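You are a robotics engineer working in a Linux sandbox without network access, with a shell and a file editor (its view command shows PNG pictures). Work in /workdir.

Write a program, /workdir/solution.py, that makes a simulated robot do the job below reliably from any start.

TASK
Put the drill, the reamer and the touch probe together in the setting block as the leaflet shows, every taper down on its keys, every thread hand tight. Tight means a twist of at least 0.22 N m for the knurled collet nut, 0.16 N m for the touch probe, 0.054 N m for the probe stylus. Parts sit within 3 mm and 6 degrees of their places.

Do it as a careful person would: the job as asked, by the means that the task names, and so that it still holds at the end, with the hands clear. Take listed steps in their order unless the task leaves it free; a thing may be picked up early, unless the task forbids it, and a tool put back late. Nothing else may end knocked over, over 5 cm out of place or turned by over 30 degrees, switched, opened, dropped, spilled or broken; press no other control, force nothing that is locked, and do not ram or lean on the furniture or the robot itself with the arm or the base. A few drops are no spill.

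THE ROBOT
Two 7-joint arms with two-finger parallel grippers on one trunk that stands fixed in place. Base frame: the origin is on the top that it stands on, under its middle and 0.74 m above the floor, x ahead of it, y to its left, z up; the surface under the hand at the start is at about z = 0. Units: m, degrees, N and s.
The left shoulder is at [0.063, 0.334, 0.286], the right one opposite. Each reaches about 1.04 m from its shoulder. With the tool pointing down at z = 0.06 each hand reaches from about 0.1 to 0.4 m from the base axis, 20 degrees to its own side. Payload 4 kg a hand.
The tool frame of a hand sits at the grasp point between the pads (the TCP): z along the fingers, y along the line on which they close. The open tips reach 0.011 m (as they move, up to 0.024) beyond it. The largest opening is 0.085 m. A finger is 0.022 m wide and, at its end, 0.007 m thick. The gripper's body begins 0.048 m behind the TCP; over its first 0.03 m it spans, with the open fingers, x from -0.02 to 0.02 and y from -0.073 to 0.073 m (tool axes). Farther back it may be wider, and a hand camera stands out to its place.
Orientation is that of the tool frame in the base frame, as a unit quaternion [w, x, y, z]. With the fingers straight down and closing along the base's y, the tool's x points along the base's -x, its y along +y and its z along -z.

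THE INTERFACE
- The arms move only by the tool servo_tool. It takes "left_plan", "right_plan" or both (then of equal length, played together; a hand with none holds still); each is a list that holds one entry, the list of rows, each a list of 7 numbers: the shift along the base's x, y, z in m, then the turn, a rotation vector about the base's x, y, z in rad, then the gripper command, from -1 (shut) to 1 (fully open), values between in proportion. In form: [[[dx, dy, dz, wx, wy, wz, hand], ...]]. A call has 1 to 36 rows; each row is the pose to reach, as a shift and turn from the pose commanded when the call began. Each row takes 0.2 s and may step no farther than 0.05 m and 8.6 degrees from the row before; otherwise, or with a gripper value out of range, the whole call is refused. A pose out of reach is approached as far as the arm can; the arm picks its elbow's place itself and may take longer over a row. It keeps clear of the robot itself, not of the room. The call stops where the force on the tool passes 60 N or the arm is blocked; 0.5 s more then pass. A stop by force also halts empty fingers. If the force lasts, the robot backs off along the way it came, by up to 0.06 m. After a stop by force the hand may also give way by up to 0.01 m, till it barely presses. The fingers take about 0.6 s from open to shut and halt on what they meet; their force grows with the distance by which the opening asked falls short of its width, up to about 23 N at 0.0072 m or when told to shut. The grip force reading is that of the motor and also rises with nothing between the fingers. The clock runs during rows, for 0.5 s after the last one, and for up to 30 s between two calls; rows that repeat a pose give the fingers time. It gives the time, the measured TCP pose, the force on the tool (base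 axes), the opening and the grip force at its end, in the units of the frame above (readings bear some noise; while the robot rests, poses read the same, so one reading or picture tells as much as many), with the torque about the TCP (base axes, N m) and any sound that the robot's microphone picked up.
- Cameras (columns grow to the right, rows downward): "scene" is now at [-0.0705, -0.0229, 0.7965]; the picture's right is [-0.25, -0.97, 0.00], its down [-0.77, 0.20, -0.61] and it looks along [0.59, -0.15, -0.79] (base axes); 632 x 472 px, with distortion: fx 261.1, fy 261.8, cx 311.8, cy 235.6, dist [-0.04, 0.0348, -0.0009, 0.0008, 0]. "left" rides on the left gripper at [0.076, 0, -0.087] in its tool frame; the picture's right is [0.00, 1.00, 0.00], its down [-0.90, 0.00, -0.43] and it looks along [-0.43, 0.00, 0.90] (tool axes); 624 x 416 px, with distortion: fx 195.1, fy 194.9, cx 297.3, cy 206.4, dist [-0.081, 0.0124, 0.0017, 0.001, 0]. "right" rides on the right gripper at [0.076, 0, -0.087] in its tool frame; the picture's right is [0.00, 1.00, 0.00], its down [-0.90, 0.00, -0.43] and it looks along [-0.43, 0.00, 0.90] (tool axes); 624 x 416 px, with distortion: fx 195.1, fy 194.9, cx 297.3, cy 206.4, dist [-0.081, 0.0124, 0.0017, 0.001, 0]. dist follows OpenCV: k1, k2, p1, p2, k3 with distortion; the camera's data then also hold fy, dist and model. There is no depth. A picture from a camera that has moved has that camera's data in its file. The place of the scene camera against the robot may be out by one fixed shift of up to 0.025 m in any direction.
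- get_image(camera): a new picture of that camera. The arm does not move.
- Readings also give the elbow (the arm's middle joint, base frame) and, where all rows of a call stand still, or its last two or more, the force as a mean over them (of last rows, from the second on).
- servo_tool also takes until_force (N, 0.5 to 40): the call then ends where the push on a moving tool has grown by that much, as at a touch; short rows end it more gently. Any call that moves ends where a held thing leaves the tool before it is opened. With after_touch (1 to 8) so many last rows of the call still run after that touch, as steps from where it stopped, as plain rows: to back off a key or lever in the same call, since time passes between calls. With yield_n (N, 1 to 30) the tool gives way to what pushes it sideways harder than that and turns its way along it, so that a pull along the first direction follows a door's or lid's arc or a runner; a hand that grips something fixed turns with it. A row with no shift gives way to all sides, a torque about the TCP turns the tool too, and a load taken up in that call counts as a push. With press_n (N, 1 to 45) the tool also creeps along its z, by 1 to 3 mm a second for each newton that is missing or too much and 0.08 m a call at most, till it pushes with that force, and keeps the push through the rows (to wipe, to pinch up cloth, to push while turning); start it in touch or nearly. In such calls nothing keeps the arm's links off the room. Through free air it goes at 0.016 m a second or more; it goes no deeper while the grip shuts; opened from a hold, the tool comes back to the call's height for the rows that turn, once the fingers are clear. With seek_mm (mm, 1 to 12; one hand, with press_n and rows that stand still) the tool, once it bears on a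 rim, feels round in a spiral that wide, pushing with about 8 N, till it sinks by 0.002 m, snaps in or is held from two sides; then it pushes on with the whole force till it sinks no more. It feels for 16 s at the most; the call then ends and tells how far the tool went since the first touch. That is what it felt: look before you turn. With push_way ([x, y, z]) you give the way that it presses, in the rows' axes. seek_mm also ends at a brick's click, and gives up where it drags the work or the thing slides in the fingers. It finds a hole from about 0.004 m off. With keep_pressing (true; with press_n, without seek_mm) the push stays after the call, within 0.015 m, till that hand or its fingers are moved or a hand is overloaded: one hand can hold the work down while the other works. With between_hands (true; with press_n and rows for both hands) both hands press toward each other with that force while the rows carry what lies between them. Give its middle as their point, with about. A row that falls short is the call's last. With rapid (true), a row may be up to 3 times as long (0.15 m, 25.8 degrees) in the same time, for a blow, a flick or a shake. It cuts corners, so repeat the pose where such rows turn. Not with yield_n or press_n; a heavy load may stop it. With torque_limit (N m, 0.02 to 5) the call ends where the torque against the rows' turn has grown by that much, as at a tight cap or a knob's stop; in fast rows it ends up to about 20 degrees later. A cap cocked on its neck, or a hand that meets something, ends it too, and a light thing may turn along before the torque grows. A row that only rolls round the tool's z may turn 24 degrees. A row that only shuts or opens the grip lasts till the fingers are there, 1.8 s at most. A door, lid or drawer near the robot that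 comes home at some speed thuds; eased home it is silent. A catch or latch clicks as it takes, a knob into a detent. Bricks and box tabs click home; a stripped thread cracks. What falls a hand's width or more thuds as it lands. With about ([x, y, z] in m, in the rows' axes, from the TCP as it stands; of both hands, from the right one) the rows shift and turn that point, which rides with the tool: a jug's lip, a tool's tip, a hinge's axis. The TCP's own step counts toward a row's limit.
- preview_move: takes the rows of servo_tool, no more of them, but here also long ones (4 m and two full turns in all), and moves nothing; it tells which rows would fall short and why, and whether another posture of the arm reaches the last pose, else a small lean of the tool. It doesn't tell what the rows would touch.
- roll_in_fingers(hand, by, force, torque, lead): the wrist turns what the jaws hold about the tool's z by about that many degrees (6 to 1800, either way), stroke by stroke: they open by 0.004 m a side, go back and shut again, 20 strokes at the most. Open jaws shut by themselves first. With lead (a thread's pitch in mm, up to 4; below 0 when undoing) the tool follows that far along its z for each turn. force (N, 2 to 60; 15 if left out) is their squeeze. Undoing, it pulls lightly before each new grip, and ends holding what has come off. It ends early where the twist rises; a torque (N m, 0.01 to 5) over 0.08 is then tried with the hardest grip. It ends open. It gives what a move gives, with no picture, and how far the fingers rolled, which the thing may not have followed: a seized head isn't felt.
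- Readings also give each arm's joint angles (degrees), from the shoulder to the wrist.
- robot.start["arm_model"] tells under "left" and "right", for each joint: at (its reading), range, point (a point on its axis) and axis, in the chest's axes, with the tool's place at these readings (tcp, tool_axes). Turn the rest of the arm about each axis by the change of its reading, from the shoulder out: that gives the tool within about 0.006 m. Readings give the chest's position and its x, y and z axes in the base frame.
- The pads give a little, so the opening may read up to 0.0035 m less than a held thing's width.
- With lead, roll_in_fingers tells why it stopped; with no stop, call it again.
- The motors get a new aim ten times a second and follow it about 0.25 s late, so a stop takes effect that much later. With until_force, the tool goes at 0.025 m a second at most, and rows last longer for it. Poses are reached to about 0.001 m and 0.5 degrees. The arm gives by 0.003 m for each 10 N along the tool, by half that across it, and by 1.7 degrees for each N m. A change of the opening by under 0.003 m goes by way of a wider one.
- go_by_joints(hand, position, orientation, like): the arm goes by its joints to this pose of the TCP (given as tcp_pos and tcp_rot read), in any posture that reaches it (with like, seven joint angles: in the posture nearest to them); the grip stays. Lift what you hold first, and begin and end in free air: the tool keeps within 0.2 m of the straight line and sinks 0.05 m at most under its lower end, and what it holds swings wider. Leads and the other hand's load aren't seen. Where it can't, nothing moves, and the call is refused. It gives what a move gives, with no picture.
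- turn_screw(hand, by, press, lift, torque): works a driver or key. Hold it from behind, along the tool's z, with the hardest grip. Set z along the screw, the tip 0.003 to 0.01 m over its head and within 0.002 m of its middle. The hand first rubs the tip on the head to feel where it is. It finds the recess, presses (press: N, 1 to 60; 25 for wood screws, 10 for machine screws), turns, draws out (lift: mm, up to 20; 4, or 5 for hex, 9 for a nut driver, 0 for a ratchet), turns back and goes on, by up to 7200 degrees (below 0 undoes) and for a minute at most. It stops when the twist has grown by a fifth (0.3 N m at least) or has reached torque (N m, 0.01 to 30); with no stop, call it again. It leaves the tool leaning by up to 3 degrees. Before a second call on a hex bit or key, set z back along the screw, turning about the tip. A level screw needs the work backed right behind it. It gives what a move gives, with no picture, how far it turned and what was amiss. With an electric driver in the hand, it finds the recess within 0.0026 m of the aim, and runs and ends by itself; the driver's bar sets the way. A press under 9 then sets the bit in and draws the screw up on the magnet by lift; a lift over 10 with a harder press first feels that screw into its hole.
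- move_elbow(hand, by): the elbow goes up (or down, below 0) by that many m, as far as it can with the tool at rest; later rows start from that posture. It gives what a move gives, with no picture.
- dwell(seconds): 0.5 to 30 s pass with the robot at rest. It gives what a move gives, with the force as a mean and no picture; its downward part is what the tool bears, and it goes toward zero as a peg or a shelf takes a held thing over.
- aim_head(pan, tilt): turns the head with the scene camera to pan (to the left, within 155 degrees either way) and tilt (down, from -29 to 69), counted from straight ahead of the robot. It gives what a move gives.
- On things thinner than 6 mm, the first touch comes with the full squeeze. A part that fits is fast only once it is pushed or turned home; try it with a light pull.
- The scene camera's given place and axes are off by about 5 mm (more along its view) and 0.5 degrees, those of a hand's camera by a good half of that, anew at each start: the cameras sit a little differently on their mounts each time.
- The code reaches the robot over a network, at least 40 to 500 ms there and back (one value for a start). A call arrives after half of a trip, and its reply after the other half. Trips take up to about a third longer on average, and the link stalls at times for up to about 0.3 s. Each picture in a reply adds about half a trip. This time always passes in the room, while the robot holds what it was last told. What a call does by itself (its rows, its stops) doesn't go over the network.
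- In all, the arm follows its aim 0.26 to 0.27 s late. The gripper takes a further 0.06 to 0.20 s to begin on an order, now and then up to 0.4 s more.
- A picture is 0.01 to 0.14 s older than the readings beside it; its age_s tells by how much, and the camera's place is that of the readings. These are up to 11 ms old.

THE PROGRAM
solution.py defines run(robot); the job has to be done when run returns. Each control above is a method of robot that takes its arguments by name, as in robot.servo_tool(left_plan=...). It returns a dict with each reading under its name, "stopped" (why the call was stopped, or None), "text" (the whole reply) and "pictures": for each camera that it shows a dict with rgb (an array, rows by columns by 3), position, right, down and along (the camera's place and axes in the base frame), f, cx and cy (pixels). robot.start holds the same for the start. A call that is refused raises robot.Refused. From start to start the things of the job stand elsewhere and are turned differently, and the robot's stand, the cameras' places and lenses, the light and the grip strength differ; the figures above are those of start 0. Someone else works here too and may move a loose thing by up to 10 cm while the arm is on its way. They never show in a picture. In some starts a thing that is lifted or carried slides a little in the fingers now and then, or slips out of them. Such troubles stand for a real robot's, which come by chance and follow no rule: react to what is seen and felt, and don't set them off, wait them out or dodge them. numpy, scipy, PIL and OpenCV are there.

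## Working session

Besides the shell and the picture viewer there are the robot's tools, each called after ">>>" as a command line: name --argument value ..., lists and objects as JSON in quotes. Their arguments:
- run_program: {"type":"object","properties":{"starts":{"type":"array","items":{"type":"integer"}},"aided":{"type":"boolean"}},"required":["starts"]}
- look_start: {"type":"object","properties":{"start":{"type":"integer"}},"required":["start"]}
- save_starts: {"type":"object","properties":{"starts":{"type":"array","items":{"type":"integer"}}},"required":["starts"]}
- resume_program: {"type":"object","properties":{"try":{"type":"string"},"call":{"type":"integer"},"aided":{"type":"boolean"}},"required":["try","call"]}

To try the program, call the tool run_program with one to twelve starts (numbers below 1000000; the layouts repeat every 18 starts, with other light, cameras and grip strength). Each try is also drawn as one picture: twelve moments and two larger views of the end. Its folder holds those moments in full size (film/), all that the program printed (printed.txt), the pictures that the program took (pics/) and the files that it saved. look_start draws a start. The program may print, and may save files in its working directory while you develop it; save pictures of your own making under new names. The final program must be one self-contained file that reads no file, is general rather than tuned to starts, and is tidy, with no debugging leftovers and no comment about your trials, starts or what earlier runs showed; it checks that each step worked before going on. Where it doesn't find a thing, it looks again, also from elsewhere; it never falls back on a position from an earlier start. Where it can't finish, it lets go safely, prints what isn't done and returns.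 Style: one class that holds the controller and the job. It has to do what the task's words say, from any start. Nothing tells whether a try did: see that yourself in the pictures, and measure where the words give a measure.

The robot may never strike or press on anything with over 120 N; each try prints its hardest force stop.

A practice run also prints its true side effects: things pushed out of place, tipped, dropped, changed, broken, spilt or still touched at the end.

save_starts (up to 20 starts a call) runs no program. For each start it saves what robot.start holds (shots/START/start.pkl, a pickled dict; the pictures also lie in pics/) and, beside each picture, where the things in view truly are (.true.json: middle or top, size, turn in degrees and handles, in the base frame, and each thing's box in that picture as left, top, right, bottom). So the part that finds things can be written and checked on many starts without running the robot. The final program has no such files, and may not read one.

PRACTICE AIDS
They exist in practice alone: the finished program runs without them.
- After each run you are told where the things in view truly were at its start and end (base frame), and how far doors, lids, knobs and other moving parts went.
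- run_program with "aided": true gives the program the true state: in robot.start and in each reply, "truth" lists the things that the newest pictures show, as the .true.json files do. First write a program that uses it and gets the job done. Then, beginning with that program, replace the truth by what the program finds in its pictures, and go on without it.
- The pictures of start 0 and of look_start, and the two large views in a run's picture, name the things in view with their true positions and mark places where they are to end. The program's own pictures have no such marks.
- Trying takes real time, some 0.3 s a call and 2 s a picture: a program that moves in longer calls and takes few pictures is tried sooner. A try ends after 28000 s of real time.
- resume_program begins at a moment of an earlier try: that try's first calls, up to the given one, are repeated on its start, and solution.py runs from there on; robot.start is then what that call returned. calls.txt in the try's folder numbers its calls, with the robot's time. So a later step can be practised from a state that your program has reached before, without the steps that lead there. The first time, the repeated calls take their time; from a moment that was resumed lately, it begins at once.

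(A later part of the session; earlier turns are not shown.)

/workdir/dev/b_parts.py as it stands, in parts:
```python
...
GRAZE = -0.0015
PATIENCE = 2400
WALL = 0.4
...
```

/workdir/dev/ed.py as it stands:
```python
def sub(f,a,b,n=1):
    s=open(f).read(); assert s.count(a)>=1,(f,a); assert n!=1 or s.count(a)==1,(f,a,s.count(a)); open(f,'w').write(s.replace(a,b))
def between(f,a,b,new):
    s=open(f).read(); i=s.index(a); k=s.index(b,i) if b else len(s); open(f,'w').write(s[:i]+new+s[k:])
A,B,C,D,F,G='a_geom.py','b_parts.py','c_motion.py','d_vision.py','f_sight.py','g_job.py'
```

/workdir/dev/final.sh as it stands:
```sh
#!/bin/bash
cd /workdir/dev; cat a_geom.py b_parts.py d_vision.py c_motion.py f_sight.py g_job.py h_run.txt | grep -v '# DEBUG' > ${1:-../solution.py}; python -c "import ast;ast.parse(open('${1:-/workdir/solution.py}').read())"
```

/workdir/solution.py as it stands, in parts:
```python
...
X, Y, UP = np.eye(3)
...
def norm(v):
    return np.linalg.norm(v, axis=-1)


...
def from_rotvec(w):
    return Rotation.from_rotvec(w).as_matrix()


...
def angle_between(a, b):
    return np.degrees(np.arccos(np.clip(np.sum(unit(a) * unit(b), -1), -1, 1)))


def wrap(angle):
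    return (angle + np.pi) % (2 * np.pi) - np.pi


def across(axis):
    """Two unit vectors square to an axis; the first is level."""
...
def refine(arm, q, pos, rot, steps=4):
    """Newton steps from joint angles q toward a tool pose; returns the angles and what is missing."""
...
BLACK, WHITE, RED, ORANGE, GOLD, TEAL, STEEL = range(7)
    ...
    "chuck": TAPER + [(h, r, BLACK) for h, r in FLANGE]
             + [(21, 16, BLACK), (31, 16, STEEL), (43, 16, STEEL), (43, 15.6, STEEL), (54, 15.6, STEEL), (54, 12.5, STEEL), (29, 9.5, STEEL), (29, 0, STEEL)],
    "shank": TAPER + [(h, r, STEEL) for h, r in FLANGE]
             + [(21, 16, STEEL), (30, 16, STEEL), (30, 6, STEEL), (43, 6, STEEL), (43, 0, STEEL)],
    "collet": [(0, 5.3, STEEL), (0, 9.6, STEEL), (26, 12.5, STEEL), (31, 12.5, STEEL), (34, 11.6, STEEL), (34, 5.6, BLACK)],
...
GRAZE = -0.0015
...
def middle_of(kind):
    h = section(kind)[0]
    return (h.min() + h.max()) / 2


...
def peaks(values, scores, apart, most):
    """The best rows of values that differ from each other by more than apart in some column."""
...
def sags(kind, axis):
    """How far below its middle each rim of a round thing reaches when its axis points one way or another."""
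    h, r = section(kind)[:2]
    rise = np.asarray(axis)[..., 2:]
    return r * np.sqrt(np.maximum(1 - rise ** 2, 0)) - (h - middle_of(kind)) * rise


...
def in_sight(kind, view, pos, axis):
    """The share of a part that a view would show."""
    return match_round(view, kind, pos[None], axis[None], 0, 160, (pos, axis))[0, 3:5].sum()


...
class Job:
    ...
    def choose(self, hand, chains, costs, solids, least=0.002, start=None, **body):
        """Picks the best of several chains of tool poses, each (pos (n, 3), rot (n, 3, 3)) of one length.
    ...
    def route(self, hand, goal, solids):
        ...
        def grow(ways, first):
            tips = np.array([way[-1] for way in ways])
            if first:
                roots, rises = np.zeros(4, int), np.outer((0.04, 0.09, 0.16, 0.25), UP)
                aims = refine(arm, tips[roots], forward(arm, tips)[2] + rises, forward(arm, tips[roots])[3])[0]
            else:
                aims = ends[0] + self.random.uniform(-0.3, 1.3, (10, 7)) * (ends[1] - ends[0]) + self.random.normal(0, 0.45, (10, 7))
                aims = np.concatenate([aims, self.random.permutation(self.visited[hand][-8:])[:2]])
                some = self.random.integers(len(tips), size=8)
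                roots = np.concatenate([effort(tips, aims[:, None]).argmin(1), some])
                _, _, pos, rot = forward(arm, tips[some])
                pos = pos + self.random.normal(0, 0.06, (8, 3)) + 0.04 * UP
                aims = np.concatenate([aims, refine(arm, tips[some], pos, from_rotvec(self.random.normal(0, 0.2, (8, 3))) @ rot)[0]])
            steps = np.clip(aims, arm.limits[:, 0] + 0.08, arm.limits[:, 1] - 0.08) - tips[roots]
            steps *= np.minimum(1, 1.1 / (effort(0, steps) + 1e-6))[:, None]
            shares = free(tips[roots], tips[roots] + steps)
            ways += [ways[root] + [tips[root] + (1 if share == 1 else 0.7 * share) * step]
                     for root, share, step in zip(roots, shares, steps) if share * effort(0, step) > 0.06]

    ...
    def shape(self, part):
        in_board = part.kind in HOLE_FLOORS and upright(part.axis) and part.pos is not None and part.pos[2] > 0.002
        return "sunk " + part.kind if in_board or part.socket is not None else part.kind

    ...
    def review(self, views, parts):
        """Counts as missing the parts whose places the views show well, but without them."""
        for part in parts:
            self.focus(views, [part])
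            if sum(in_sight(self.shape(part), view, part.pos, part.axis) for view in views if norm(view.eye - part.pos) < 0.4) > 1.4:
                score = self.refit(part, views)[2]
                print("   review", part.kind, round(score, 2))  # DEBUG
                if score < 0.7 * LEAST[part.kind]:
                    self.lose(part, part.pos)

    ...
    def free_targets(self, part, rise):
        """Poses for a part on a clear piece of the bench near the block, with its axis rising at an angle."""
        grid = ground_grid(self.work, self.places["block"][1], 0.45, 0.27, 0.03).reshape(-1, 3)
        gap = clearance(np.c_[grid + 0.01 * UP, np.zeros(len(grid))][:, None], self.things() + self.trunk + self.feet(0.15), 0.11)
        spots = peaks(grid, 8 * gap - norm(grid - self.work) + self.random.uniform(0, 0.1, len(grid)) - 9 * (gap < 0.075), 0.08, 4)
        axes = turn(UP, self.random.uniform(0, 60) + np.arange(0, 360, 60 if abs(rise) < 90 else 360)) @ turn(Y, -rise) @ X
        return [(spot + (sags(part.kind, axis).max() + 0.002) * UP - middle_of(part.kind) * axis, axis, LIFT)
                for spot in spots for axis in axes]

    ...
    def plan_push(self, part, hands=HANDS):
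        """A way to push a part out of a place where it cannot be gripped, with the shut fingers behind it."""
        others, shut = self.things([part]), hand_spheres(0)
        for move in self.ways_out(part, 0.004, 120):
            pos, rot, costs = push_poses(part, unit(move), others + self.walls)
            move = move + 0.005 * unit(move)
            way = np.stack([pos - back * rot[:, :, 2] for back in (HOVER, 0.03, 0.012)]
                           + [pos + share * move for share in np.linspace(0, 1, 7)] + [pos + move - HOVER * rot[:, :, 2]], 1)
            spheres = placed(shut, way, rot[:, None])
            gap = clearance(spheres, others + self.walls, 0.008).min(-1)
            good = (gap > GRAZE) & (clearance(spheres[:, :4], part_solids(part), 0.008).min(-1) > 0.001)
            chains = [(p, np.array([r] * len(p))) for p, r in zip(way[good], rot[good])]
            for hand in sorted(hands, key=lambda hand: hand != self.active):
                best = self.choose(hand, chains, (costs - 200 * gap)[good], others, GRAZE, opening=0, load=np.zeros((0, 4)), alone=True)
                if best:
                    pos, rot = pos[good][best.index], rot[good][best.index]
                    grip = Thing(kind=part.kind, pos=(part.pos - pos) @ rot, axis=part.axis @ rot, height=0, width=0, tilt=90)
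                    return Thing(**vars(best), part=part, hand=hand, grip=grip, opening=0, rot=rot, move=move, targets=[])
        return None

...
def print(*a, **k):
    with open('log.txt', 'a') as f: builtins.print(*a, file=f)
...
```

```bash
cd /workdir/dev; sed -i 's/^PATIENCE = 2400/PATIENCE = 3000/' b_parts.py; ./final.sh; cat > /tmp/unused.py <<'E'
import ast,collections,re
src=open('/workdir/solution.py').read(); t=ast.parse(src)
use=collections.Counter()
for n in ast.walk(t):
    if isinstance(n,ast.Name) and isinstance(n.ctx,ast.Load): use[n.id]+=1
    if isinstance(n,ast.Attribute) and isinstance(n.ctx,ast.Load): use[n.attr]+=1
import builtins
top=set()
for n in t.body:
    for m in ast.walk(n) if isinstance(n,(ast.Assign,ast.Import,ast.ImportFrom)) else [n]:
        if isinstance(m,ast.Name) and isinstance(m.ctx,ast.Store): top.add(m.id)
        if isinstance(m,ast.alias): top.add(m.asname or m.name)
        if isinstance(m,(ast.FunctionDef,ast.ClassDef)): top.add(m.name)
print('unused top',[x for x in top if not use[x]])
for f in ast.walk(t):
    if isinstance(f,ast.FunctionDef):
        if not use[f.name] and f.name not in('run','__init__'): print('unused def',f.name)
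        loads={n.id for n in ast.walk(f) if isinstance(n,ast.Name) and isinstance(n.ctx,ast.Load)}
        stores={n.id for n in ast.walk(f) if isinstance(n,ast.Name) and isinstance(n.ctx,ast.Store)}|{a.arg for a in f.args.args}
        u=[x for x in stores-loads if x not in('_','self')]
        if u: print('unused in',f.name,u)
allst={n.id for n in ast.walk(t) if isinstance(n,ast.Name) and isinstance(n.ctx,ast.Store)}|{a.arg for a in ast.walk(t) if isinstance(a,ast.arg)}|{f.name for f in ast.walk(t) if isinstance(f,ast.FunctionDef)}|{h.name for h in ast.walk(t) if isinstance(h,ast.ExceptHandler)}
print('undefined',{n.id for n in ast.walk(t) if isinstance(n,ast.Name) and isinstance(n.ctx,ast.Load)}-allst-top-set(dir(builtins)))
st={n.attr for n in ast.walk(t) if isinstance(n,ast.Attribute) and isinstance(n.ctx,ast.Store)}
print('attrs never read',[a for a in st if not use[a]])
print('max line',max(map(len,src.split('\n'))),'lines',src.count('\n'),[ (i+1,len(l)) for i,l in enumerate(src.split('\n')) if len(l)>130])
print(re.findall(r'.*(?:print\(|open\(|truth|DEBUG).*',src))
E
python /tmp/unused.py; cat d_vision.py
```

```text
unused top ['wrap', 'run']
unused def wrap
undefined set()
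attrs never read []
max line 158 lines 2048 [(245, 158), (655, 136), (695, 136), (824, 137), (826, 142), (1046, 133), (1052, 133), (1527, 133), (1634, 131), (1690, 136)]
['            print(f"Not done ({trouble}): {\', \'.join(left)}.")', '            print("All parts are seated and the threads are tight.")', '            print(f"The hands are not clear ({stuck}).")']


# ---------------------------------------------------------------- pictures

BLURS = (0.0, 1.3, 2.8)
MAP_ZERO, MAP_ONE = 128, 80
STREAKS = 10


def ramp(value, low, high):
    return np.clip((value - low) / (high - low), 0, 1)


def make_view(picture):
    """An undistorted picture with its map of edge directions."""
    height, width = picture["rgb"].shape[:2]
    lens = np.array([[picture["f"], 0, picture["cx"]], [0, picture.get("fy", picture["f"]), picture["cy"]], [0, 0, 1]])
    source = cv2.initUndistortRectifyMap(lens, np.array(picture.get("dist", np.zeros(5)), float), None, lens,
                                         (width, height), cv2.CV_32FC1)
    rgb = cv2.remap(np.float32(picture["rgb"]), *source, cv2.INTER_CUBIC, borderMode=cv2.BORDER_REPLICATE).clip(0, 255)
    soft = cv2.GaussianBlur(rgb, (0, 0), 0.6)
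    gx, gy = cv2.Scharr(soft, cv2.CV_32F, 1, 0), cv2.Scharr(soft, cv2.CV_32F, 0, 1)
    xx, yy, xy = (gx * gx).sum(-1), (gy * gy).sum(-1), (gx * gy).sum(-1)
    floor = 12 * np.percentile(xx + yy, 40) + 3 * (0.6 * np.median(rgb[:height // 2])) ** 2
    shading = cv2.morphologyEx(cv2.blur(xx + yy, (3, 3)), cv2.MORPH_OPEN, np.ones((9, 9)))
    scale = cv2.dilate(xx + yy, np.ones((5, 5))) + np.float32(floor) + 4 * np.minimum(shading, np.float32(2 * floor))
    edges = np.dstack([(xx - yy) / scale, 2 * xy / scale])
    view = Thing(rgb=np.uint8(rgb + 0.5), lens=lens, size=(width, height), hidden=np.zeros((height, width), np.uint8),
                 told=(np.array(picture["position"], float),
                       Rotation.from_matrix([picture["right"], picture["down"], picture["along"]]).as_matrix()),
                 edges=np.float16(edges))
    mount(view, np.zeros(6))
    return view


def mount(view, error):
    """Sets the camera's place from the told one and the shift and turn of its mount."""
    eye, axes = view.told
    view.eye, view.axes = eye + error[:3] @ axes, from_rotvec(error[3:]) @ axes
    view.matrix = view.lens @ view.axes


def project(view, points):
    """Pixels and depths of points."""
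    p = (points - view.eye) @ view.matrix.T
    return p[..., :2] / np.maximum(p[..., 2:], 1e-3), p[..., 2]


def sample(image, u, v, outside=0):
    u, v = np.atleast_2d(np.float32(u), np.float32(v))
    return cv2.remap(image, u, v, cv2.INTER_LINEAR, borderValue=(outside,) * 3)


def cover(view, solids, grow=2):
    """A mask of the pixels that solids take up."""
    mask = np.zeros(view.size[::-1], np.uint8)
    ring = np.linspace(0, 2 * np.pi, 16, endpoint=False)[:, None]
    for kind, centre, frame, half in solids:
        steps = np.linspace(-1, 1, 2 if norm(half) < 0.03 else 9)
        if kind == "box":
            points = centre + (np.stack(np.meshgrid(steps, steps, steps), -1).reshape(-1, 3) * half) @ frame.T
        else:
            a, b = across(frame)
            points = centre + half[0] * (np.cos(ring) * a + np.sin(ring) * b) + steps[:, None, None] * half[1] * frame
        pixels, depth = project(view, points.reshape(-1, 3))
        if np.sum(depth > 0.012) > 2:
            cv2.fillConvexPoly(mask, cv2.convexHull(np.int32(pixels[depth > 0.012].round().clip(-9999, 9999))), 1)
    return cv2.dilate(mask, np.ones((2 * grow + 1, 2 * grow + 1))) if grow else mask


def gripper_solids(pos, rot, opening):
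    """The fingers and the palm, as far as the hand's own camera sees them."""
    tip, half = tip_reach(opening), opening / 2
    solids = [box(pos + rot @ (0, 0, -0.087), rot, (0.021, 0.045, 0.036))]
    for side in (-1, 1):
        knuckle = np.array([0, side * (half + 0.012), tip - 0.047])
        solids.append(box(pos + rot @ (0, side * (half + 0.006), tip - 0.02), rot, (0.0125, 0.0075, 0.0215)))
        for root, thick in (((0, side * 0.012, -0.085), 0.02), ((0, side * 0.05, -0.1), 0.017)):
            a, b = knuckle + (0, side * (0.02 - thick) * 4, 0), np.array(root)
            solids.append(box(pos + rot @ (a + b) / 2, rot @ swing(UP, unit(a - b)), (thick, 0.008, norm(a - b) / 2 + 0.008)))
    return solids


def paint(view, middle, solids):
    """Maps of the colours of the job, judged against the bare table round a spot."""
    grid = np.stack(np.meshgrid(np.linspace(-0.3, 0.3, 61), np.linspace(-0.3, 0.3, 61), [0]), -1).reshape(-1, 3) + middle
    pixels, depth = project(view, grid)
    bare = (sample(np.float32((1 - view.hidden) * (1 - cover(view, solids))), *pixels.T)[0] > 0.99) & (depth > 0.03)
    tones = sample(view.rgb, *pixels.T)[0][bare] if bare.sum() > 30 else view.rgb[view.hidden == 0]
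    grey = np.ptp(tones, axis=-1) < 0.25 * tones.max(-1)
    table = np.median(tones[grey] if grey.any() else tones, 0)
    red, green, blue = np.log((cv2.GaussianBlur(np.float32(view.rgb), (0, 0), 0.5) + 8) / (table + 8)).transpose(2, 0, 1)
    level, warm, yellow = (red + green + blue) / 3, red - green, green - blue
    plain = ramp(np.hypot(warm, yellow), 0.35, 0.2)
    black = ramp(level, -0.4, -0.7) * ramp(np.hypot(warm, yellow), 0.45, 0.25)
    white = ramp(level / max(np.percentile(level, 99.5), 0.1), 0.3, 0.75) * plain
    view.colours = np.uint8(255 * np.array([
        black, white, ramp(warm, 0.25, 0.5) * ramp(yellow, 0.35, 0.2),
        ramp(warm, 0.15, 0.4) * ramp(yellow, 0.15, 0.35), ramp(yellow, 0.25, 0.55) * ramp(warm, 0.5, 0.35),
        ramp(warm, -0.1, -0.25), (1 - black) * plain]))
    view.black = view.colours[BLACK].copy()


def unmask(views, solids, plates=()):
    """Opens the views for matching wherever neither the robot, nor these solids, nor the rims of plates are seen."""
    for view in views:
        view.open = np.float32((1 - view.hidden) * (1 - cover(view, solids, 1)))
        view.colours[BLACK] = view.black
        for _, centre, rot, half in plates:
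            top = cover(view, [box(centre + half[2] * UP, rot, half * (1, 1, 0) - (0.002, 0.002, 0))], 0)
            whole = cover(view, [box(centre, rot, half)], 2)
            view.open *= 1 - whole + cv2.erode(top, np.ones((3, 3)))
            view.colours[BLACK, top > 0] = np.minimum(view.black[top > 0], 90)
        view.open[:2], view.open[-2:], view.open[:, :2], view.open[:, -2:] = 0, 0, 0, 0
        edges = view.edges * view.open[..., None]
        blurred = [cv2.GaussianBlur(edges, (0, 0), s) * np.float32(np.hypot(1, s)) if s else edges for s in BLURS]
        view.maps = [np.uint8(np.clip(MAP_ZERO + 0.5 + MAP_ONE * np.dstack([image, view.open]), 0, 255)) for image in blurred]


# ---------------------------------------------------------------- patterns: edge points and colour spots of a thing

@lru_cache(None)
def section(kind):
    """The profile of a round thing in m, and a raster of its inside."""
    profile = np.array(PROFILES[kind.removeprefix("sunk ")], float)
    raster = np.zeros((700, 140), np.uint8)
    cv2.fillPoly(raster, [np.int32(np.round((profile[:, 1::-1] + (0, 70)) * 4))], 1)
    return profile[:, 0] * MM, profile[:, 1] * MM, profile[:, 2].astype(int), cv2.erode(raster, np.ones((3, 3)))


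def two_groups(lengthwise):
    return np.float32(np.c_[lengthwise, ~lengthwise] / len(lengthwise))


def middle_of(kind):
    h = section(kind)[0]
    return (h.min() + h.max()) / 2


@lru_cache(None)
def round_pattern(kind, angle, distance, count):
    """What a round thing on the z axis shows to an eye in the xz plane; a "sunk" one lacks its hidden end."""
    h, r, colour, raster = section(kind)
    eye = distance * np.array([np.sin(np.radians(angle)), 0, np.cos(np.radians(angle))]) + middle_of(kind) * UP
    dh, dr = np.roll(h, -1) - h, np.roll(r, -1) - r
    length = np.hypot(dh, dr)
    phi = np.linspace(-np.pi, np.pi, 72, endpoint=False)
    out, round_about = np.stack([np.cos(phi), np.sin(phi), 0 * phi], -1), np.stack([-np.sin(phi), np.cos(phi), 0 * phi], -1)
    edges, spots, lowest = [], [], SUNK[kind[5:]] if kind.startswith("sunk ") else -1
    for i in range(len(h)):
        rim = r[i] * out + h[i] * UP
        normals = [(dh[k] * out - dr[k] * UP) / length[k] for k in (i - 1, i)]
        facing = [np.sum(n * (eye - rim), -1) > 0 for n in normals]
        crease = 1.0 if colour[i - 1] != colour[i] else 0.5 * ramp(angle_between(*[n[0] for n in normals]), 20, 60)
        weight = np.where(facing[0] != facing[1], 1.0, crease * facing[0])
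        edges.append(np.c_[rim, round_about, weight * r[i] * phi[37]])
        shares = (np.arange(int(length[i] / 0.002) + 1) + 0.5) / (int(length[i] / 0.002) + 1)
        for s in shares:
            hs, rs, piece = h[i] + s * dh[i], r[i] + s * dr[i], length[i] / len(shares)
            ring = rs * out + hs * UP
            slant = np.sum(normals[1] * unit(eye - ring), -1)
            spots.append(np.c_[ring, np.full(72, colour[i]), rs * piece * np.maximum(slant - 0.15, 0)])
            if colour[i] == STEEL and dh[i] > 0.02:
                along = (dr[i] * out + dh[i] * UP) / length[i]
                edges.append(np.c_[ring, along, STREAKS * rs * piece * np.maximum(slant - 0.15, 0)])
            graze = (rs + dr[i] / dh[i] * (eye[2] - hs)) / max(eye[0], 1e-6) if dh[i] > 0 and rs > 0 else 2
            for side in (-1, 1) if abs(graze) < 1 else ():
                radial = np.array([graze, side * np.sqrt(1 - graze ** 2), 0])
                edges.append([[*(rs * radial + hs * UP), *((dr[i] * radial + dh[i] * UP) / length[i]), piece]])

    def thinned(rows, number):
        rows = rows[(rows[:, -1] > 0) & (rows[:, 2] > lowest)]
        ray = rows[:, None, :3] + unit(eye - rows[:, None, :3]) * np.linspace(0.04, 1, 50)[:, None] ** 2 * 0.11
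        inside = sample(raster, np.hypot(ray[..., 0], ray[..., 1]) * 4000, ray[..., 2] * 4000 + 280)
        rows = rows[~inside.any(-1)]
        total = np.cumsum(rows[:, -1])
        return rows[np.searchsorted(total, (np.arange(number) + 0.5) / number * total[-1])]

    edges = np.concatenate(edges)
    edges[:, 6] *= norm(np.cross(edges[:, 3:6], unit(eye - edges[:, :3])))
    edges, spots = thinned(edges, count), thinned(np.concatenate(spots), count // 2 + 1)
    steel = spots[:, 3] == STEEL
    return Thing(points=edges[:, :3], tangents=edges[:, 3:6], spots=spots[:, :3], colours=spots[:, 3],
                 gains=np.where(steel, 0.5, 2.0), bases=np.where(steel, -0.4, -0.8),
                 groups=two_groups(np.abs(edges[:, 5]) > 0.01))


def flat_pattern(lines, patches):
    """A pattern from straight edges (from, to, count) and patches (centre, half sizes, counts, colour, sign)."""
    points = np.concatenate([np.linspace(a, b, n + 2)[1:-1] for a, b, n in lines])
    tangents = np.concatenate([np.tile(unit(np.subtract(b, a)), (n, 1)) for a, b, n in lines])
    rows = []
    for centre, half, counts, colour, sign in patches:
        steps = [(np.arange(n) + 0.5) / n * 2 - 1 for n in counts]
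        rows += [(*(centre + np.multiply(half, s)), colour, sign) for s in product(*steps)]
    rows = np.array(rows)
    return Thing(points=points, tangents=tangents, spots=rows[:, :3], colours=rows[:, 3], gains=2 * rows[:, 4],
                 bases=-np.maximum(rows[:, 4], 0), groups=two_groups(np.abs(tangents[:, 0]) > 0.7))


def rectangle(x, y, z, counts):
    corners = [(-x, -y, z), (x, -y, z), (x, y, z), (-x, y, z)]
    return [(corners[i], corners[(i + 1) % 4], counts[i % 2]) for i in range(4)]


def circle(x, y, z, radius, count):
    corners = [(x + radius * np.cos(a), y + radius * np.sin(a), z) for a in np.linspace(0, 2 * np.pi, count + 1)]
    return [(a, b, 1) for a, b in zip(corners, corners[1:])]


def surround(x, y, counts, colour):
    return ([((0, s * y, 0), (x, 0, 0), (counts[0], 1, 1), colour, -1) for s in (-1, 1)]
            + [((s * x, 0, 0), (0, y, 0), (1, counts[1], 1), colour, -1) for s in (-1, 1)])


def on_leaflet(x, s):
    return np.array([x, -0.023, 0.1325]) + s * LEAFLET[:, 2]


PATTERNS = {
    "block": flat_pattern(
        rectangle(0.15, 0.04, 0.012, (14, 4)) + [line for x in SOCKETS for line in circle(x, 0, 0.078, 0.017, 12)],
        [((x, 0, 0.012), (0.012, 0.045, 0), (2, 4, 1), TEAL, 1) for x in (-0.138, -0.05, 0.05, 0.138)]
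        + [((x + s * 0.022, 0, 0.084), (0, 0.006, 0), (1, 3, 1), ORANGE, 1) for x in SOCKETS for s in (-1, 1)]
        + surround(0.165, 0.055, (10, 3), TEAL)),
    "carrier": flat_pattern(
        rectangle(0.05, 0.115, 0.008, (6, 12)),
        [((0.021 * np.cos(a), y + 0.021 * np.sin(a), 0.074), (0, 0, 0), (1, 1, 1), RED, 1) for y in CUPS for a in np.arange(12) * 0.524]
        + [((0, 0, 0.008), (0.08, 0.115, 0), (2, 8, 1), BLACK, 1)] + surround(0.062, 0.128, (3, 6), BLACK)),
    "board": flat_pattern(
        rectangle(0.05, 0.09, 0.022, (8, 16)),
        [((0, 0, 0.022), (0.052, 0.094, 0), (4, 8, 1), WHITE, 1)] + surround(0.068, 0.108, (6, 10), WHITE)),
    "leaflet": flat_pattern(
        [(on_leaflet(*a), on_leaflet(*b), 16) for a, b in (((-0.21, -0.151), (0.21, -0.151)), ((0.21, -0.151), (0.21, 0.151)),
                                                        ((0.21, 0.151), (-0.21, 0.151)), ((-0.21, 0.151), (-0.21, -0.151)))],
        [(on_leaflet(0, s), (0.21, 0, 0), (10, 1, 1), WHITE, 1) for s in np.linspace(-0.135, 0.135, 7)]
        + [(on_leaflet(x, s), (0, 0, 0), (1, 1, 1), WHITE, -1) for x in (-0.235, 0.235) for s in np.linspace(-0.13, 0.13, 7)]
        + [((0, -0.115, 0), (0.21, 0, 0), (12, 1, 1), WHITE, -1)]),
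}


def match(view, pattern, pos, frames, level):
    """For many poses: how well lengthwise edges, cross edges and colours agree, then how much of each is in view."""
    turned = np.float32(view.matrix @ frames).transpose(1, 0, 2)
    origin = np.float32((pos - view.eye) @ view.matrix.T).T[..., None]
    u, v, w = turned @ np.float32(np.concatenate([pattern.points, pattern.spots]).T) + origin
    w = np.maximum(w, np.float32(0.005))
    u, v, n = u / w, v / w, len(pattern.points)
    found = (sample(view.maps[level], u, v, MAP_ZERO) - np.float32(MAP_ZERO)) / MAP_ONE
    du, dv, dw = turned @ np.float32(pattern.tangents.T)
    du, dv = du - u[:, :n] * dw, dv - v[:, :n] * dw
    edge = (found[:, :n, 0] * (dv * dv - du * du) - found[:, :n, 1] * 2 * du * dv) / (du * du + dv * dv + 1e-6)
    seen = found[:, n:, 2]
    colour = sample(view.colours.reshape(-1, view.size[0]), u[:, n:], v[:, n:] + pattern.colours * view.size[1])
    colour = colour * (pattern.gains / 255) + pattern.bases
    return np.c_[edge @ pattern.groups, (colour * seen).mean(-1), found[:, :n, 2] @ pattern.groups, seen.mean(-1)]


def match_round(view, kind, pos, axis, level, count, about=None):
    """The same for poses of a round thing; with about, one pose's pattern serves for all."""
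    sight = view.eye - pos - middle_of(kind) * axis
    side = unit(np.cross(axis, sight) + 1e-9)
    frames = np.stack([np.cross(side, axis), side, axis], -1)
    if about is None:
        keys = np.c_[np.round(angle_between(axis, sight) / 12) * 12, np.full(len(pos), 0.4)]
    else:
        sight = view.eye - about[0] - middle_of(kind) * about[1]
        keys = np.tile((np.round(angle_between(about[1], sight) / 4) * 4, np.exp(np.round(np.log(norm(sight)) * 2) / 2)), (len(pos), 1))
    sums = np.zeros((len(pos), 6))
    for angle in np.unique(keys[:, 0]):
        rows = np.flatnonzero(keys[:, 0] == angle)
        for some in np.array_split(rows, len(rows) // 4000 + 1):
            sums[some] = match(view, round_pattern(kind, angle, keys[0, 1], count), pos[some], frames[some], level)
    return sums


def climb(score, start, spread, levels, tries=90):
    """Searches round a start for the values with the best score, in ever smaller steps."""
    random = np.random.default_rng(1)
    mean, root = np.array(start, float), np.diag(np.array(spread, float))
    for level in levels:
        steps = random.normal(size=(tries // 2, len(mean))) @ root.T
        steps = np.concatenate([steps, -steps])
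        best = steps[np.argsort(-score(mean + steps, level))[:tries // 7]]
        mean = mean + best.mean(0)
        root = np.linalg.cholesky(0.5 * best.T @ best / len(best) + 0.5 * np.cov(best.T) + 0.04 * root @ root.T)
    return mean


def peaks(values, scores, apart, most):
    """The best rows of values that differ from each other by more than apart in some column."""
    order, kept = np.argsort(-scores)[:3000], []
    while len(order) and len(kept) < most:
        kept.append(values[order[0]])
        order = order[(np.abs(values[order] - kept[-1]) > apart).any(-1)]
    return kept


def ground_grid(middle, rot, half_x, half_y, step):
    x, y = np.meshgrid(np.arange(-half_x, half_x + step / 2, step), np.arange(-half_y, half_y + step / 2, step))
    return middle + x[..., None] * rot[:, 0] + y[..., None] * rot[:, 1]


def seen_at(view, image, points):
    """The values of one of a view's maps at points of the room."""
    pixels, depth = project(view, points)
    return (sample(image, pixels[..., 0], pixels[..., 1]) * (depth > 0.02)).reshape(points.shape[:-1])


def colour_map(view, colour):
    return view.colours[colour] * view.open / 255


def merit(sums, doubt, tint):
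    """Edges and colours as one score. What is hardly in view scores low, and so do edges that all run one way."""
    along, cross, colour, seen_along, seen_cross, seen = sums.T
    edges = seen_along + seen_cross + doubt
    return (along + cross - np.abs(along * seen_cross - cross * seen_along) / edges) / edges + tint * colour / (seen + doubt)


def fixture_score(name, views, values, level):
    """How well a fixture fits the views at each (x, y, turn)."""
    sums = 0
    for view in views:
        sums = sums + np.concatenate([match(view, PATTERNS[name], some * (1, 1, 0), spin(UP, some[:, 2]), level)
                                      for some in np.array_split(values, len(values) // 3000 + 1)])
    return merit(sums, 0.2 * np.sqrt(len(views)), 1)


def find_fixture(name, views, places, turns):
    """The best (x, y, turn) of a fixture among places and turns, and its score."""
    values = np.array([(x, y, a) for x, y, _ in places for a in turns])
    if not len(values):
        return None, 0
    scores = fixture_score(name, views, values, 2)
    fits = np.array([climb(partial(fixture_score, name, views), start, (0.008, 0.008, 0.05), (2, 2, 2, 1, 1, 1, 0, 0))
                     for start in peaks(values, scores, (0.03, 0.03, 0.3), 4)])
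    scores = fixture_score(name, views, fits, 1)
    return fits[np.argmax(scores)], scores.max()


def sags(kind, axis):
    """How far below its middle each rim of a round thing reaches when its axis points one way or another."""
    h, r = section(kind)[:2]
    rise = np.asarray(axis)[..., 2:]
    return r * np.sqrt(np.maximum(1 - rise ** 2, 0)) - (h - middle_of(kind)) * rise


def bustle(views, points):
    """How rich in edges the views are at some points."""
    edges, seen = np.sum([[seen_at(view, cv2.GaussianBlur(image, (0, 0), 2.5), points)
                           for image in (norm(view.edges * view.open[..., None]), view.open)] for view in views], 0)
    return edges / (seen + 0.15 * np.sqrt(len(views)))


def part_sums(kind, views, pos, axis, level, count, about=None):
    """Matches poses of a part in several views; near views weigh more."""
    sums = np.zeros((len(pos), 6))
    for view in views:
        weight = 1 if about is None else np.clip(0.3 / norm(view.eye - about[0]), 0.3, 2) ** 2
        sums += weight * match_round(view, kind, pos, axis, level, count, about)
    return sums


def judge(kind, views, pos, axis, doubt=1.0):
    """The score of one pose of a part."""
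    return merit(part_sums(kind, views, pos[None], axis[None], 0, 160, (pos, axis)), doubt, 0.25)[0]


def in_sight(kind, view, pos, axis):
    """The share of a part that a view would show."""
    return match_round(view, kind, pos[None], axis[None], 0, 160, (pos, axis))[0, 3:5].sum()


def fit_part(kind, views, pos, axis, freedoms, levels, penalty=None):
    """Refines a pose; each freedom is a shift of the middle and a change of the axis, of the size to be expected."""
    freedoms, middle = np.array(freedoms, float), middle_of(kind)
    views = [view for view in views if in_sight(kind, view, pos, axis) > 0.05]

    def poses(values):
        change = values @ freedoms
        axes = unit(axis + change[..., 3:])
        return pos + middle * (axis - axes) + change[..., :3], axes

    def score(values, level):
        sums = part_sums(kind, views, *poses(values), level, 160, poses(values.mean(0)))
        cost = 0.0005 * np.sum(values ** 2, -1) + (penalty(*poses(values)) if penalty else 0)
        return merit(sums, 0.5, 0.12 + 0.15 * level) - cost

    return poses(climb(score, np.zeros(len(freedoms)), np.ones(len(freedoms)), levels, 28 * len(freedoms)))


def slide(kind, views, pos, axis):
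    """The best of the poses near that of a lying part, mostly along its length."""
    side = across(axis)[0]
    rises = [0] + [rise - np.degrees(np.arcsin(axis[2])) for rise in RESTS[kind] if abs(rise) < 90]
    steps = np.array(list(product(np.linspace(-1, 1, 13), np.linspace(-0.004, 0.004, 5), np.linspace(-10, 10, 5), set(np.round(rises)))))
    axes = turn(UP, steps[:, 2]) @ turn(side, -steps[:, 3]) @ axis
    places = (pos + middle_of(kind) * (axis - axes) + steps[:, 1:2] * side + (sags(kind, axes).max(-1) - sags(kind, axis).max())[:, None] * UP
              + steps[:, :1] * np.cross(side, UP) * 0.14 * np.ptp(section(kind)[0]))
    best = np.argmax(merit(part_sums(kind, views, places, axes, 1, 100, (pos, axis)), 0.5, 0.25))
    return places[best], axes[best]


def shifts(directions, size):
    return [(*(size * d), 0, 0, 0) for d in directions]


def leans(directions, size):
    return [(0, 0, 0, *(size * d)) for d in directions]


def streakiness(kind, views, pos, axis):
    """How much the look of a drill or a reamer changes along what should be its plain shank."""
    heights, angles = np.arange(0.005, 0.0415, 0.001), np.radians(np.linspace(-50, 50, 9))[:, None]
    change, seen = 1.5, 500
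    for view in views:
        side = unit(np.cross(axis, view.eye - pos))
        ring = HULLS[kind][0, 2] * (np.cos(angles) * np.cross(side, axis) + np.sin(angles) * side)
        points = pos + heights[:, None, None] * axis + ring
        tones, visible = seen_at(view, np.log(view.rgb.mean(-1) + 30), points), seen_at(view, view.open, points)
        weight = visible[4:] * visible[:-4] * norm(np.cross(axis, unit(view.eye - pos))) ** 2 / norm(view.eye - pos) ** 2
        change, seen = change + np.sum(weight * (tones[4:] - tones[:-4]) ** 2), seen + np.sum(weight)
    return np.sqrt(change / seen)
```

```bash
cd /workdir/dev; cat > /tmp/ed7.py <<'E'
from ed import *
sub(A,'''def wrap(angle):
    return (angle + np.pi) % (2 * np.pi) - np.pi


''','')
sub(B,'''             + [(21, 16, BLACK), (31, 16, STEEL), (43, 16, STEEL), (43, 15.6, STEEL), (54, 15.6, STEEL), (54, 12.5, STEEL), (29, 9.5, STEEL), (29, 0, STEEL)],
''','''             + [(21, 16, BLACK), (31, 16, STEEL), (43, 16, STEEL), (43, 15.6, STEEL), (54, 15.6, STEEL), (54, 12.5, STEEL),
                (29, 9.5, STEEL), (29, 0, STEEL)],
''')
sub(D,'''        [((0.021 * np.cos(a), y + 0.021 * np.sin(a), 0.074), (0, 0, 0), (1, 1, 1), RED, 1) for y in CUPS for a in np.arange(12) * 0.524]
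''','''        [((0.021 * np.cos(a), y + 0.021 * np.sin(a), 0.074), (0, 0, 0), (1, 1, 1), RED, 1)
         for y in CUPS for a in np.arange(12) * 0.524]
''')
sub(D,'''        keys = np.tile((np.round(angle_between(about[1], sight) / 4) * 4, np.exp(np.round(np.log(norm(sight)) * 2) / 2)), (len(pos), 1))
''','''        key = np.round(angle_between(about[1], sight) / 4) * 4, np.exp(np.round(np.log(norm(sight)) * 2) / 2)
        keys = np.tile(key, (len(pos), 1))
''')
sub(D,'''    steps = np.array(list(product(np.linspace(-1, 1, 13), np.linspace(-0.004, 0.004, 5), np.linspace(-10, 10, 5), set(np.round(rises)))))
''','''    steps = np.array(list(product(np.linspace(-1, 1, 13), np.linspace(-0.004, 0.004, 5), np.linspace(-10, 10, 5),
                                  set(np.round(rises)))))
''')
sub(D,'''    places = (pos + middle_of(kind) * (axis - axes) + steps[:, 1:2] * side + (sags(kind, axes).max(-1) - sags(kind, axis).max())[:, None] * UP
''','''    places = (pos + middle_of(kind) * (axis - axes) + steps[:, 1:2] * side
              + (sags(kind, axes).max(-1) - sags(kind, axis).max())[:, None] * UP
''')
sub(C,'''                aims = ends[0] + self.random.uniform(-0.3, 1.3, (10, 7)) * (ends[1] - ends[0]) + self.random.normal(0, 0.45, (10, 7))
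''','''                aims = ends[0] + self.random.uniform(-0.3, 1.3, (10, 7)) * (ends[1] - ends[0])
                aims += self.random.normal(0, 0.45, (10, 7))
''')
sub(C,'''                aims = np.concatenate([aims, refine(arm, tips[some], pos, from_rotvec(self.random.normal(0, 0.2, (8, 3))) @ rot)[0]])
''','''                rot = from_rotvec(self.random.normal(0, 0.2, (8, 3))) @ rot
                aims = np.concatenate([aims, refine(arm, tips[some], pos, rot)[0]])
''')
sub(F,'''            if sum(in_sight(self.shape(part), view, part.pos, part.axis) for view in views if norm(view.eye - part.pos) < 0.4) > 1.4:
''','''            near = [view for view in views if norm(view.eye - part.pos) < 0.4]
            if sum(in_sight(self.shape(part), view, part.pos, part.axis) for view in near) > 1.4:
''')
sub(G,'''        spots = peaks(grid, 8 * gap - norm(grid - self.work) + self.random.uniform(0, 0.1, len(grid)) - 9 * (gap < 0.075), 0.08, 4)
''','''        scores = 8 * gap - norm(grid - self.work) + self.random.uniform(0, 0.1, len(grid)) - 9 * (gap < 0.075)
        spots = peaks(grid, scores, 0.08, 4)
''')
sub(G,'''                best = self.choose(hand, chains, (costs - 200 * gap)[good], others, GRAZE, opening=0, load=np.zeros((0, 4)), alone=True)
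''','''                best = self.choose(hand, chains, (costs - 200 * gap)[good], others, GRAZE,
                                   opening=0, load=np.zeros((0, 4)), alone=True)
''')
E
PYTHONPATH=. python /tmp/ed7.py; ./final.sh; python /tmp/unused.py; mkdir -p bak3; cp [a-g]_*.py bak3/; cp ../solution.py bak3/solution.py
```

```text
unused top ['run']
undefined set()
attrs never read []
max line 130 lines 2054 []
['            print(f"Not done ({trouble}): {\', \'.join(left)}.")', '            print("All parts are seated and the threads are tight.")', '            print(f"The hands are not clear ({stuck}).")']
```

>>> run_program --starts '[200,202,203,204,205,207,208,211]'

```text
start 200: the program ran to its end; ended at 1508 s after 433 calls; force stops 0; side effects: none; picture: runs/031_start200/film.png
truly, at the start (base frame, m): collet chuck middle [0.286, -0.015, 0.023], turned -168.0 degrees; collet middle [0.08, -0.201, 0.017], turned -78.0 degrees; collet chuck middle [0.45, -0.078, 0.023], turned 130.0 degrees; collet middle [0.391, 0.051, 0.017], turned 112.0 degrees; twist drill middle [0.572, -0.376, 0.049], turned -43.0 degrees; reamer middle [0.53, -0.419, 0.042], turned -43.0 degrees; probe shank middle [0.381, -0.094, 0.018], turned -70.0 degrees; knurled collet nut middle [0.332, -0.274, 0.014], turned 128.0 degrees; knurled collet nut middle [0.389, -0.35, 0.014], turned 171.0 degrees; touch probe middle [0.318, -0.485, 0.021], turned -48.0 degrees; probe stylus middle [0.489, -0.463, 0.043], turned -43.0 degrees; tool board middle [0.53, -0.419, 0.011], turned -43.0 degrees; leaflet middle [0.763, -0.219, 0.133], turned -47.0 degrees
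truly, at the end (base frame, m): collet chuck middle [0.378, -0.188, 0.073], turned 137.0 degrees; collet middle [0.378, -0.188, 0.125], turned -47.0 degrees; collet chuck middle [0.307, -0.117, 0.073], turned -44.0 degrees; twist drill middle [0.307, -0.118, 0.153], turned 31.0 degrees; reamer middle [0.378, -0.188, 0.146], turned 2.0 degrees; probe shank middle [0.449, -0.258, 0.068], turned 134.0 degrees; knurled collet nut middle [0.378, -0.188, 0.133], turned 79.0 degrees; knurled collet nut middle [0.307, -0.117, 0.133], turned -151.0 degrees; touch probe middle [0.449, -0.258, 0.129], turned 26.0 degrees; probe stylus middle [0.449, -0.258, 0.172], turned 38.0 degrees
All parts are seated and the threads are tight.

start 202: the program ran to its end; ended at 1467 s after 483 calls; force stops 0; side effects: none; picture: runs/031_start202/film.png
truly, at the start (base frame, m): collet chuck middle [0.376, 0.449, 0.023], turned -2.0 degrees; collet middle [0.084, 0.073, 0.017], turned -156.0 degrees; collet chuck middle [0.217, 0.26, 0.023], turned -39.0 degrees; collet middle [0.184, 0.305, 0.017], turned -160.0 degrees; twist drill middle [0.334, -0.056, 0.049], turned -115.0 degrees; reamer middle [0.279, -0.031, 0.042], turned -115.0 degrees; probe shank middle [0.412, 0.638, 0.019], turned 18.0 degrees; knurled collet nut middle [0.413, 0.194, 0.014], turned 142.0 degrees; knurled collet nut middle [0.152, 0.244, 0.014], turned -30.0 degrees; touch probe middle [0.062, 0.199, 0.021], turned -52.0 degrees; probe stylus middle [0.225, -0.006, 0.043], turned -115.0 degrees; leaflet middle [0.557, -0.029, 0.133], turned -90.0 degrees; tool board middle [0.279, -0.031, 0.011], turned -115.0 degrees; taper carrier middle [0.29, 0.553, 0.037], turned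 -101.0 degrees
truly, at the end (base frame, m): collet chuck middle [0.285, 0.35, 0.073], turned -89.0 degrees; collet chuck middle [0.285, 0.249, 0.073], turned 90.0 degrees; collet middle [0.285, 0.249, 0.125], turned -156.0 degrees; twist drill middle [0.285, 0.349, 0.153], turned -71.0 degrees; reamer middle [0.285, 0.249, 0.146], turned -55.0 degrees; probe shank middle [0.285, 0.15, 0.068], turned -88.0 degrees; knurled collet nut middle [0.285, 0.35, 0.133], turned 165.0 degrees; knurled collet nut middle [0.285, 0.249, 0.133], turned -72.0 degrees; touch probe middle [0.285, 0.15, 0.129], turned -82.0 degrees; probe stylus middle [0.285, 0.15, 0.172], turned -114.0 degrees
All parts are seated and the threads are tight.

start 203: the program ran to its end; ended at 1518 s after 458 calls; force stops 0; side effects: none; picture: runs/031_start203/film.png
truly, at the start (base frame, m): collet chuck middle [0.3, 0.01, 0.023], turned -79.0 degrees; collet middle [0.426, 0.139, 0.017], turned -26.0 degrees; collet chuck middle [0.183, -0.146, 0.023], turned -149.0 degrees; collet middle [0.243, -0.424, 0.017], turned -90.0 degrees; twist drill middle [0.56, -0.436, 0.049], turned -76.0 degrees; reamer middle [0.501, -0.45, 0.042], turned -76.0 degrees; probe shank middle [0.138, -0.199, 0.019], turned 104.0 degrees; knurled collet nut middle [0.455, -0.12, 0.014], turned 155.0 degrees; knurled collet nut middle [0.327, -0.305, 0.014], turned 59.0 degrees; touch probe middle [0.189, -0.312, 0.021], turned 21.0 degrees; probe stylus middle [0.443, -0.464, 0.043], turned -76.0 degrees; tool board middle [0.501, -0.45, 0.011], turned -76.0 degrees; leaflet middle [0.717, -0.261, 0.133], turned -33.0 degrees
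truly, at the end (base frame, m): collet chuck middle [0.307, -0.116, 0.073], turned 135.0 degrees; collet middle [0.307, -0.117, 0.125], turned -55.0 degrees; collet chuck middle [0.379, -0.187, 0.073], turned 135.0 degrees; collet middle [0.379, -0.188, 0.125], turned -60.0 degrees; twist drill middle [0.307, -0.117, 0.153], turned -16.0 degrees; reamer middle [0.379, -0.188, 0.146], turned -33.0 degrees; probe shank middle [0.449, -0.258, 0.068], turned -44.0 degrees; knurled collet nut middle [0.307, -0.116, 0.133], turned 160.0 degrees; knurled collet nut middle [0.379, -0.187, 0.133], turned 31.0 degrees; touch probe middle [0.449, -0.258, 0.129], turned 76.0 degrees; probe stylus middle [0.449, -0.258, 0.172], turned -16.0 degrees
All parts are seated and the threads are tight.

start 204: the program ran to its end; ended at 1452 s after 506 calls; force stops 0; side effects: none; picture: runs/031_start204/film.png
truly, at the start (base frame, m): collet chuck middle [0.421, -0.126, 0.022], turned -56.0 degrees; collet middle [0.317, -0.303, 0.017], turned -2.0 degrees; collet chuck middle [0.447, -0.052, 0.023], turned -82.0 degrees; collet middle [0.311, -0.016, 0.017], turned -16.0 degrees; twist drill middle [0.608, -0.342, 0.049], turned -31.0 degrees; reamer middle [0.576, -0.393, 0.042], turned -31.0 degrees; probe shank middle [0.351, 0.071, 0.019], turned 125.0 degrees; knurled collet nut middle [0.498, -0.217, 0.014], turned -48.0 degrees; knurled collet nut middle [0.501, -0.537, 0.014], turned -96.0 degrees; touch probe middle [0.265, -0.265, 0.021], turned -165.0 degrees; probe stylus middle [0.545, -0.444, 0.043], turned -31.0 degrees; tool board middle [0.576, -0.393, 0.011], turned -31.0 degrees; leaflet middle [0.73, -0.173, 0.133], turned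 -47.0 degrees; taper carrier middle [0.191, -0.002, 0.037], turned -47.0 degrees
truly, at the end (base frame, m): collet chuck middle [0.307, -0.116, 0.073], turned 137.0 degrees; collet middle [0.378, -0.187, 0.125], turned -14.0 degrees; collet chuck middle [0.378, -0.187, 0.073], turned 137.0 degrees; collet middle [0.308, -0.117, 0.125], turned -30.0 degrees; twist drill middle [0.308, -0.117, 0.153], turned 174.0 degrees; reamer middle [0.378, -0.187, 0.146], turned 2.0 degrees; probe shank middle [0.449, -0.258, 0.068], turned 137.0 degrees; knurled collet nut middle [0.378, -0.187, 0.133], turned -51.0 degrees; knurled collet nut middle [0.307, -0.116, 0.133], turned -29.0 degrees; touch probe middle [0.449, -0.258, 0.129], turned 137.0 degrees; probe stylus middle [0.449, -0.258, 0.172], turned -17.0 degrees
All parts are seated and the threads are tight.

start 205: the program ran to its end; ended at 1721 s after 564 calls; force stops 0; side effects: none; picture: runs/031_start205/film.png
truly, at the start (base frame, m): collet chuck middle [0.276, -0.049, 0.024], turned -122.0 degrees; collet middle [0.531, -0.216, 0.017], turned -141.0 degrees; collet chuck middle [0.232, -0.232, 0.02], turned 5.0 degrees; collet middle [0.206, -0.278, 0.011], turned -20.0 degrees; twist drill middle [0.596, -0.342, 0.049], turned -63.0 degrees; reamer middle [0.543, -0.369, 0.042], turned -63.0 degrees; probe shank middle [0.132, 0.064, 0.019], turned -15.0 degrees; knurled collet nut middle [0.374, -0.396, 0.014], turned -47.0 degrees; knurled collet nut middle [0.486, -0.048, 0.014], turned -144.0 degrees; touch probe middle [0.32, -0.332, 0.021], turned 171.0 degrees; probe stylus middle [0.489, -0.396, 0.043], turned -63.0 degrees; leaflet middle [0.737, -0.192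, 0.133], turned -42.0 degrees; tool board middle [0.543, -0.369, 0.011], turned -63.0 degrees
truly, at the end (base frame, m): collet chuck middle [0.308, -0.117, 0.073], turned 137.0 degrees; collet middle [0.308, -0.117, 0.125], turned 153.0 degrees; collet chuck middle [0.378, -0.187, 0.073], turned -43.0 degrees; twist drill middle [0.308, -0.117, 0.153], turned -17.0 degrees; reamer middle [0.378, -0.187, 0.146], turned -29.0 degrees; probe shank middle [0.449, -0.258, 0.068], turned 133.0 degrees; knurled collet nut middle [0.378, -0.187, 0.133], turned 26.0 degrees; knurled collet nut middle [0.308, -0.117, 0.133], turned -164.0 degrees; touch probe middle [0.449, -0.258, 0.129], turned 152.0 degrees; probe stylus middle [0.449, -0.258, 0.172], turned -36.0 degrees
All parts are seated and the threads are tight.

start 207: the program ran to its end; ended at 1802 s after 546 calls; force stops 0; side effects: none; picture: runs/031_start207/film.png
truly, at the start (base frame, m): collet chuck middle [0.186, 0.155, 0.023], turned 60.0 degrees; collet middle [0.439, 0.003, 0.017], turned 164.0 degrees; collet chuck middle [0.373, -0.171, 0.024], turned 135.0 degrees; collet middle [0.026, -0.151, 0.017], turned -178.0 degrees; twist drill middle [0.398, -0.42, 0.049], turned -54.0 degrees; reamer middle [0.349, -0.456, 0.042], turned -54.0 degrees; probe shank middle [0.216, -0.043, 0.023], turned 124.0 degrees; knurled collet nut middle [0.223, -0.246, 0.014], turned 8.0 degrees; knurled collet nut middle [0.311, -0.301, 0.014], turned -38.0 degrees; touch probe middle [0.364, -0.035, 0.021], turned -174.0 degrees; probe stylus middle [0.301, -0.491, 0.043], turned -54.0 degrees; tool board middle [0.349, -0.456, 0.011], turned -54.0 degrees; taper carrier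 middle [0.178, 0.011, 0.037], turned -41.0 degrees
truly, at the end (base frame, m): collet chuck middle [0.308, -0.188, 0.073], turned 137.0 degrees; collet chuck middle [0.237, -0.116, 0.073], turned 135.0 degrees; twist drill middle [0.236, -0.116, 0.153], turned 5.0 degrees; reamer middle [0.309, -0.188, 0.146], turned 8.0 degrees; probe shank middle [0.378, -0.258, 0.068], turned -46.0 degrees; knurled collet nut middle [0.237, -0.116, 0.133], turned -3.0 degrees; knurled collet nut middle [0.308, -0.188, 0.133], turned -67.0 degrees; touch probe middle [0.378, -0.258, 0.129], turned 177.0 degrees; probe stylus middle [0.378, -0.258, 0.172], turned 6.0 degrees
All parts are seated and the threads are tight.

start 208: the program ran to its end; ended at 1440 s after 477 calls; force stops 0; side effects: none; picture: runs/031_start208/film.png
truly, at the start (base frame, m): collet chuck middle [0.375, -0.044, 0.021], turned -92.0 degrees; collet middle [0.383, 0.119, 0.017], turned 120.0 degrees; collet chuck middle [0.082, -0.162, 0.023], turned 51.0 degrees; collet middle [0.237, -0.328, 0.017], turned 36.0 degrees; twist drill middle [0.596, -0.315, 0.049], turned -55.0 degrees; reamer middle [0.546, -0.35, 0.042], turned -55.0 degrees; probe shank middle [0.454, -0.051, 0.019], turned -141.0 degrees; knurled collet nut middle [0.313, -0.521, 0.014], turned 92.0 degrees; knurled collet nut middle [0.493, -0.207, 0.014], turned 69.0 degrees; touch probe middle [0.322, -0.229, 0.021], turned 41.0 degrees; probe stylus middle [0.497, -0.384, 0.043], turned -55.0 degrees; tool board middle [0.546, -0.35, 0.011], turned -55.0 degrees
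truly, at the end (base frame, m): collet chuck middle [0.307, -0.117, 0.073], turned -43.0 degrees; collet chuck middle [0.378, -0.187, 0.073], turned -43.0 degrees; twist drill middle [0.307, -0.117, 0.153], turned -9.0 degrees; reamer middle [0.379, -0.187, 0.146], turned -26.0 degrees; probe shank middle [0.449, -0.258, 0.068], turned -47.0 degrees; knurled collet nut middle [0.307, -0.117, 0.133], turned 176.0 degrees; knurled collet nut middle [0.378, -0.187, 0.133], turned 63.0 degrees; touch probe middle [0.449, -0.258, 0.129], turned 6.0 degrees; probe stylus middle [0.449, -0.258, 0.172], turned -43.0 degrees
All parts are seated and the threads are tight.

start 211: the program ran to its end; ended at 3189 s after 927 calls; force stops 0; side effects: none; picture: runs/031_start211/film.png
truly, at the start (base frame, m): collet chuck middle [0.131, -0.061, 0.023], turned -72.0 degrees; collet middle [0.285, -0.247, 0.017], turned -40.0 degrees; collet chuck middle [0.24, -0.002, 0.023], turned 120.0 degrees; collet middle [0.422, -0.192, 0.017], turned -93.0 degrees; twist drill middle [0.524, -0.409, 0.049], turned -43.0 degrees; reamer middle [0.484, -0.453, 0.042], turned -43.0 degrees; probe shank middle [0.255, -0.07, 0.023], turned -142.0 degrees; knurled collet nut middle [0.302, -0.362, 0.014], turned -162.0 degrees; knurled collet nut middle [0.531, -0.29, 0.014], turned 49.0 degrees; touch probe middle [0.412, -0.102, 0.021], turned -159.0 degrees; probe stylus middle [0.443, -0.497, 0.043], turned -43.0 degrees; tool board middle [0.484, -0.453, 0.011], turned -43.0 degrees; leaflet middle [0.719, -0.228, 0.133], turned -46.0 degrees; taper carrier middle [0.204, 0.066, 0.037], turned -51.0 degrees
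truly, at the end (base frame, m): collet chuck middle [0.102, -0.027, 0.023], turned 103.0 degrees; collet middle [0.47, 0.031, 0.017], turned 5.0 degrees; collet chuck middle [0.272, -0.152, 0.073], turned -45.0 degrees; collet middle [0.422, -0.192, 0.017], turned -93.0 degrees; twist drill middle [0.524, -0.409, 0.049], turned -43.0 degrees; reamer middle [0.484, -0.453, 0.042], turned -43.0 degrees; probe shank middle [0.413, -0.293, 0.068], turned -43.0 degrees; knurled collet nut middle [0.302, -0.362, 0.014], turned -162.0 degrees; knurled collet nut middle [0.531, -0.29, 0.014], turned 49.0 degrees; touch probe middle [0.412, -0.102, 0.021], turned -159.0 degrees; probe stylus middle [0.443, -0.497, 0.043], turned -43.0 degrees
Not done (it does not come right): chuck on socket 2, collet on socket 1, collet on socket 2, drill on socket 1, reamer on socket 2, nut on socket 1, nut on socket 2, probe on socket 3, stylus on socket 3.
```

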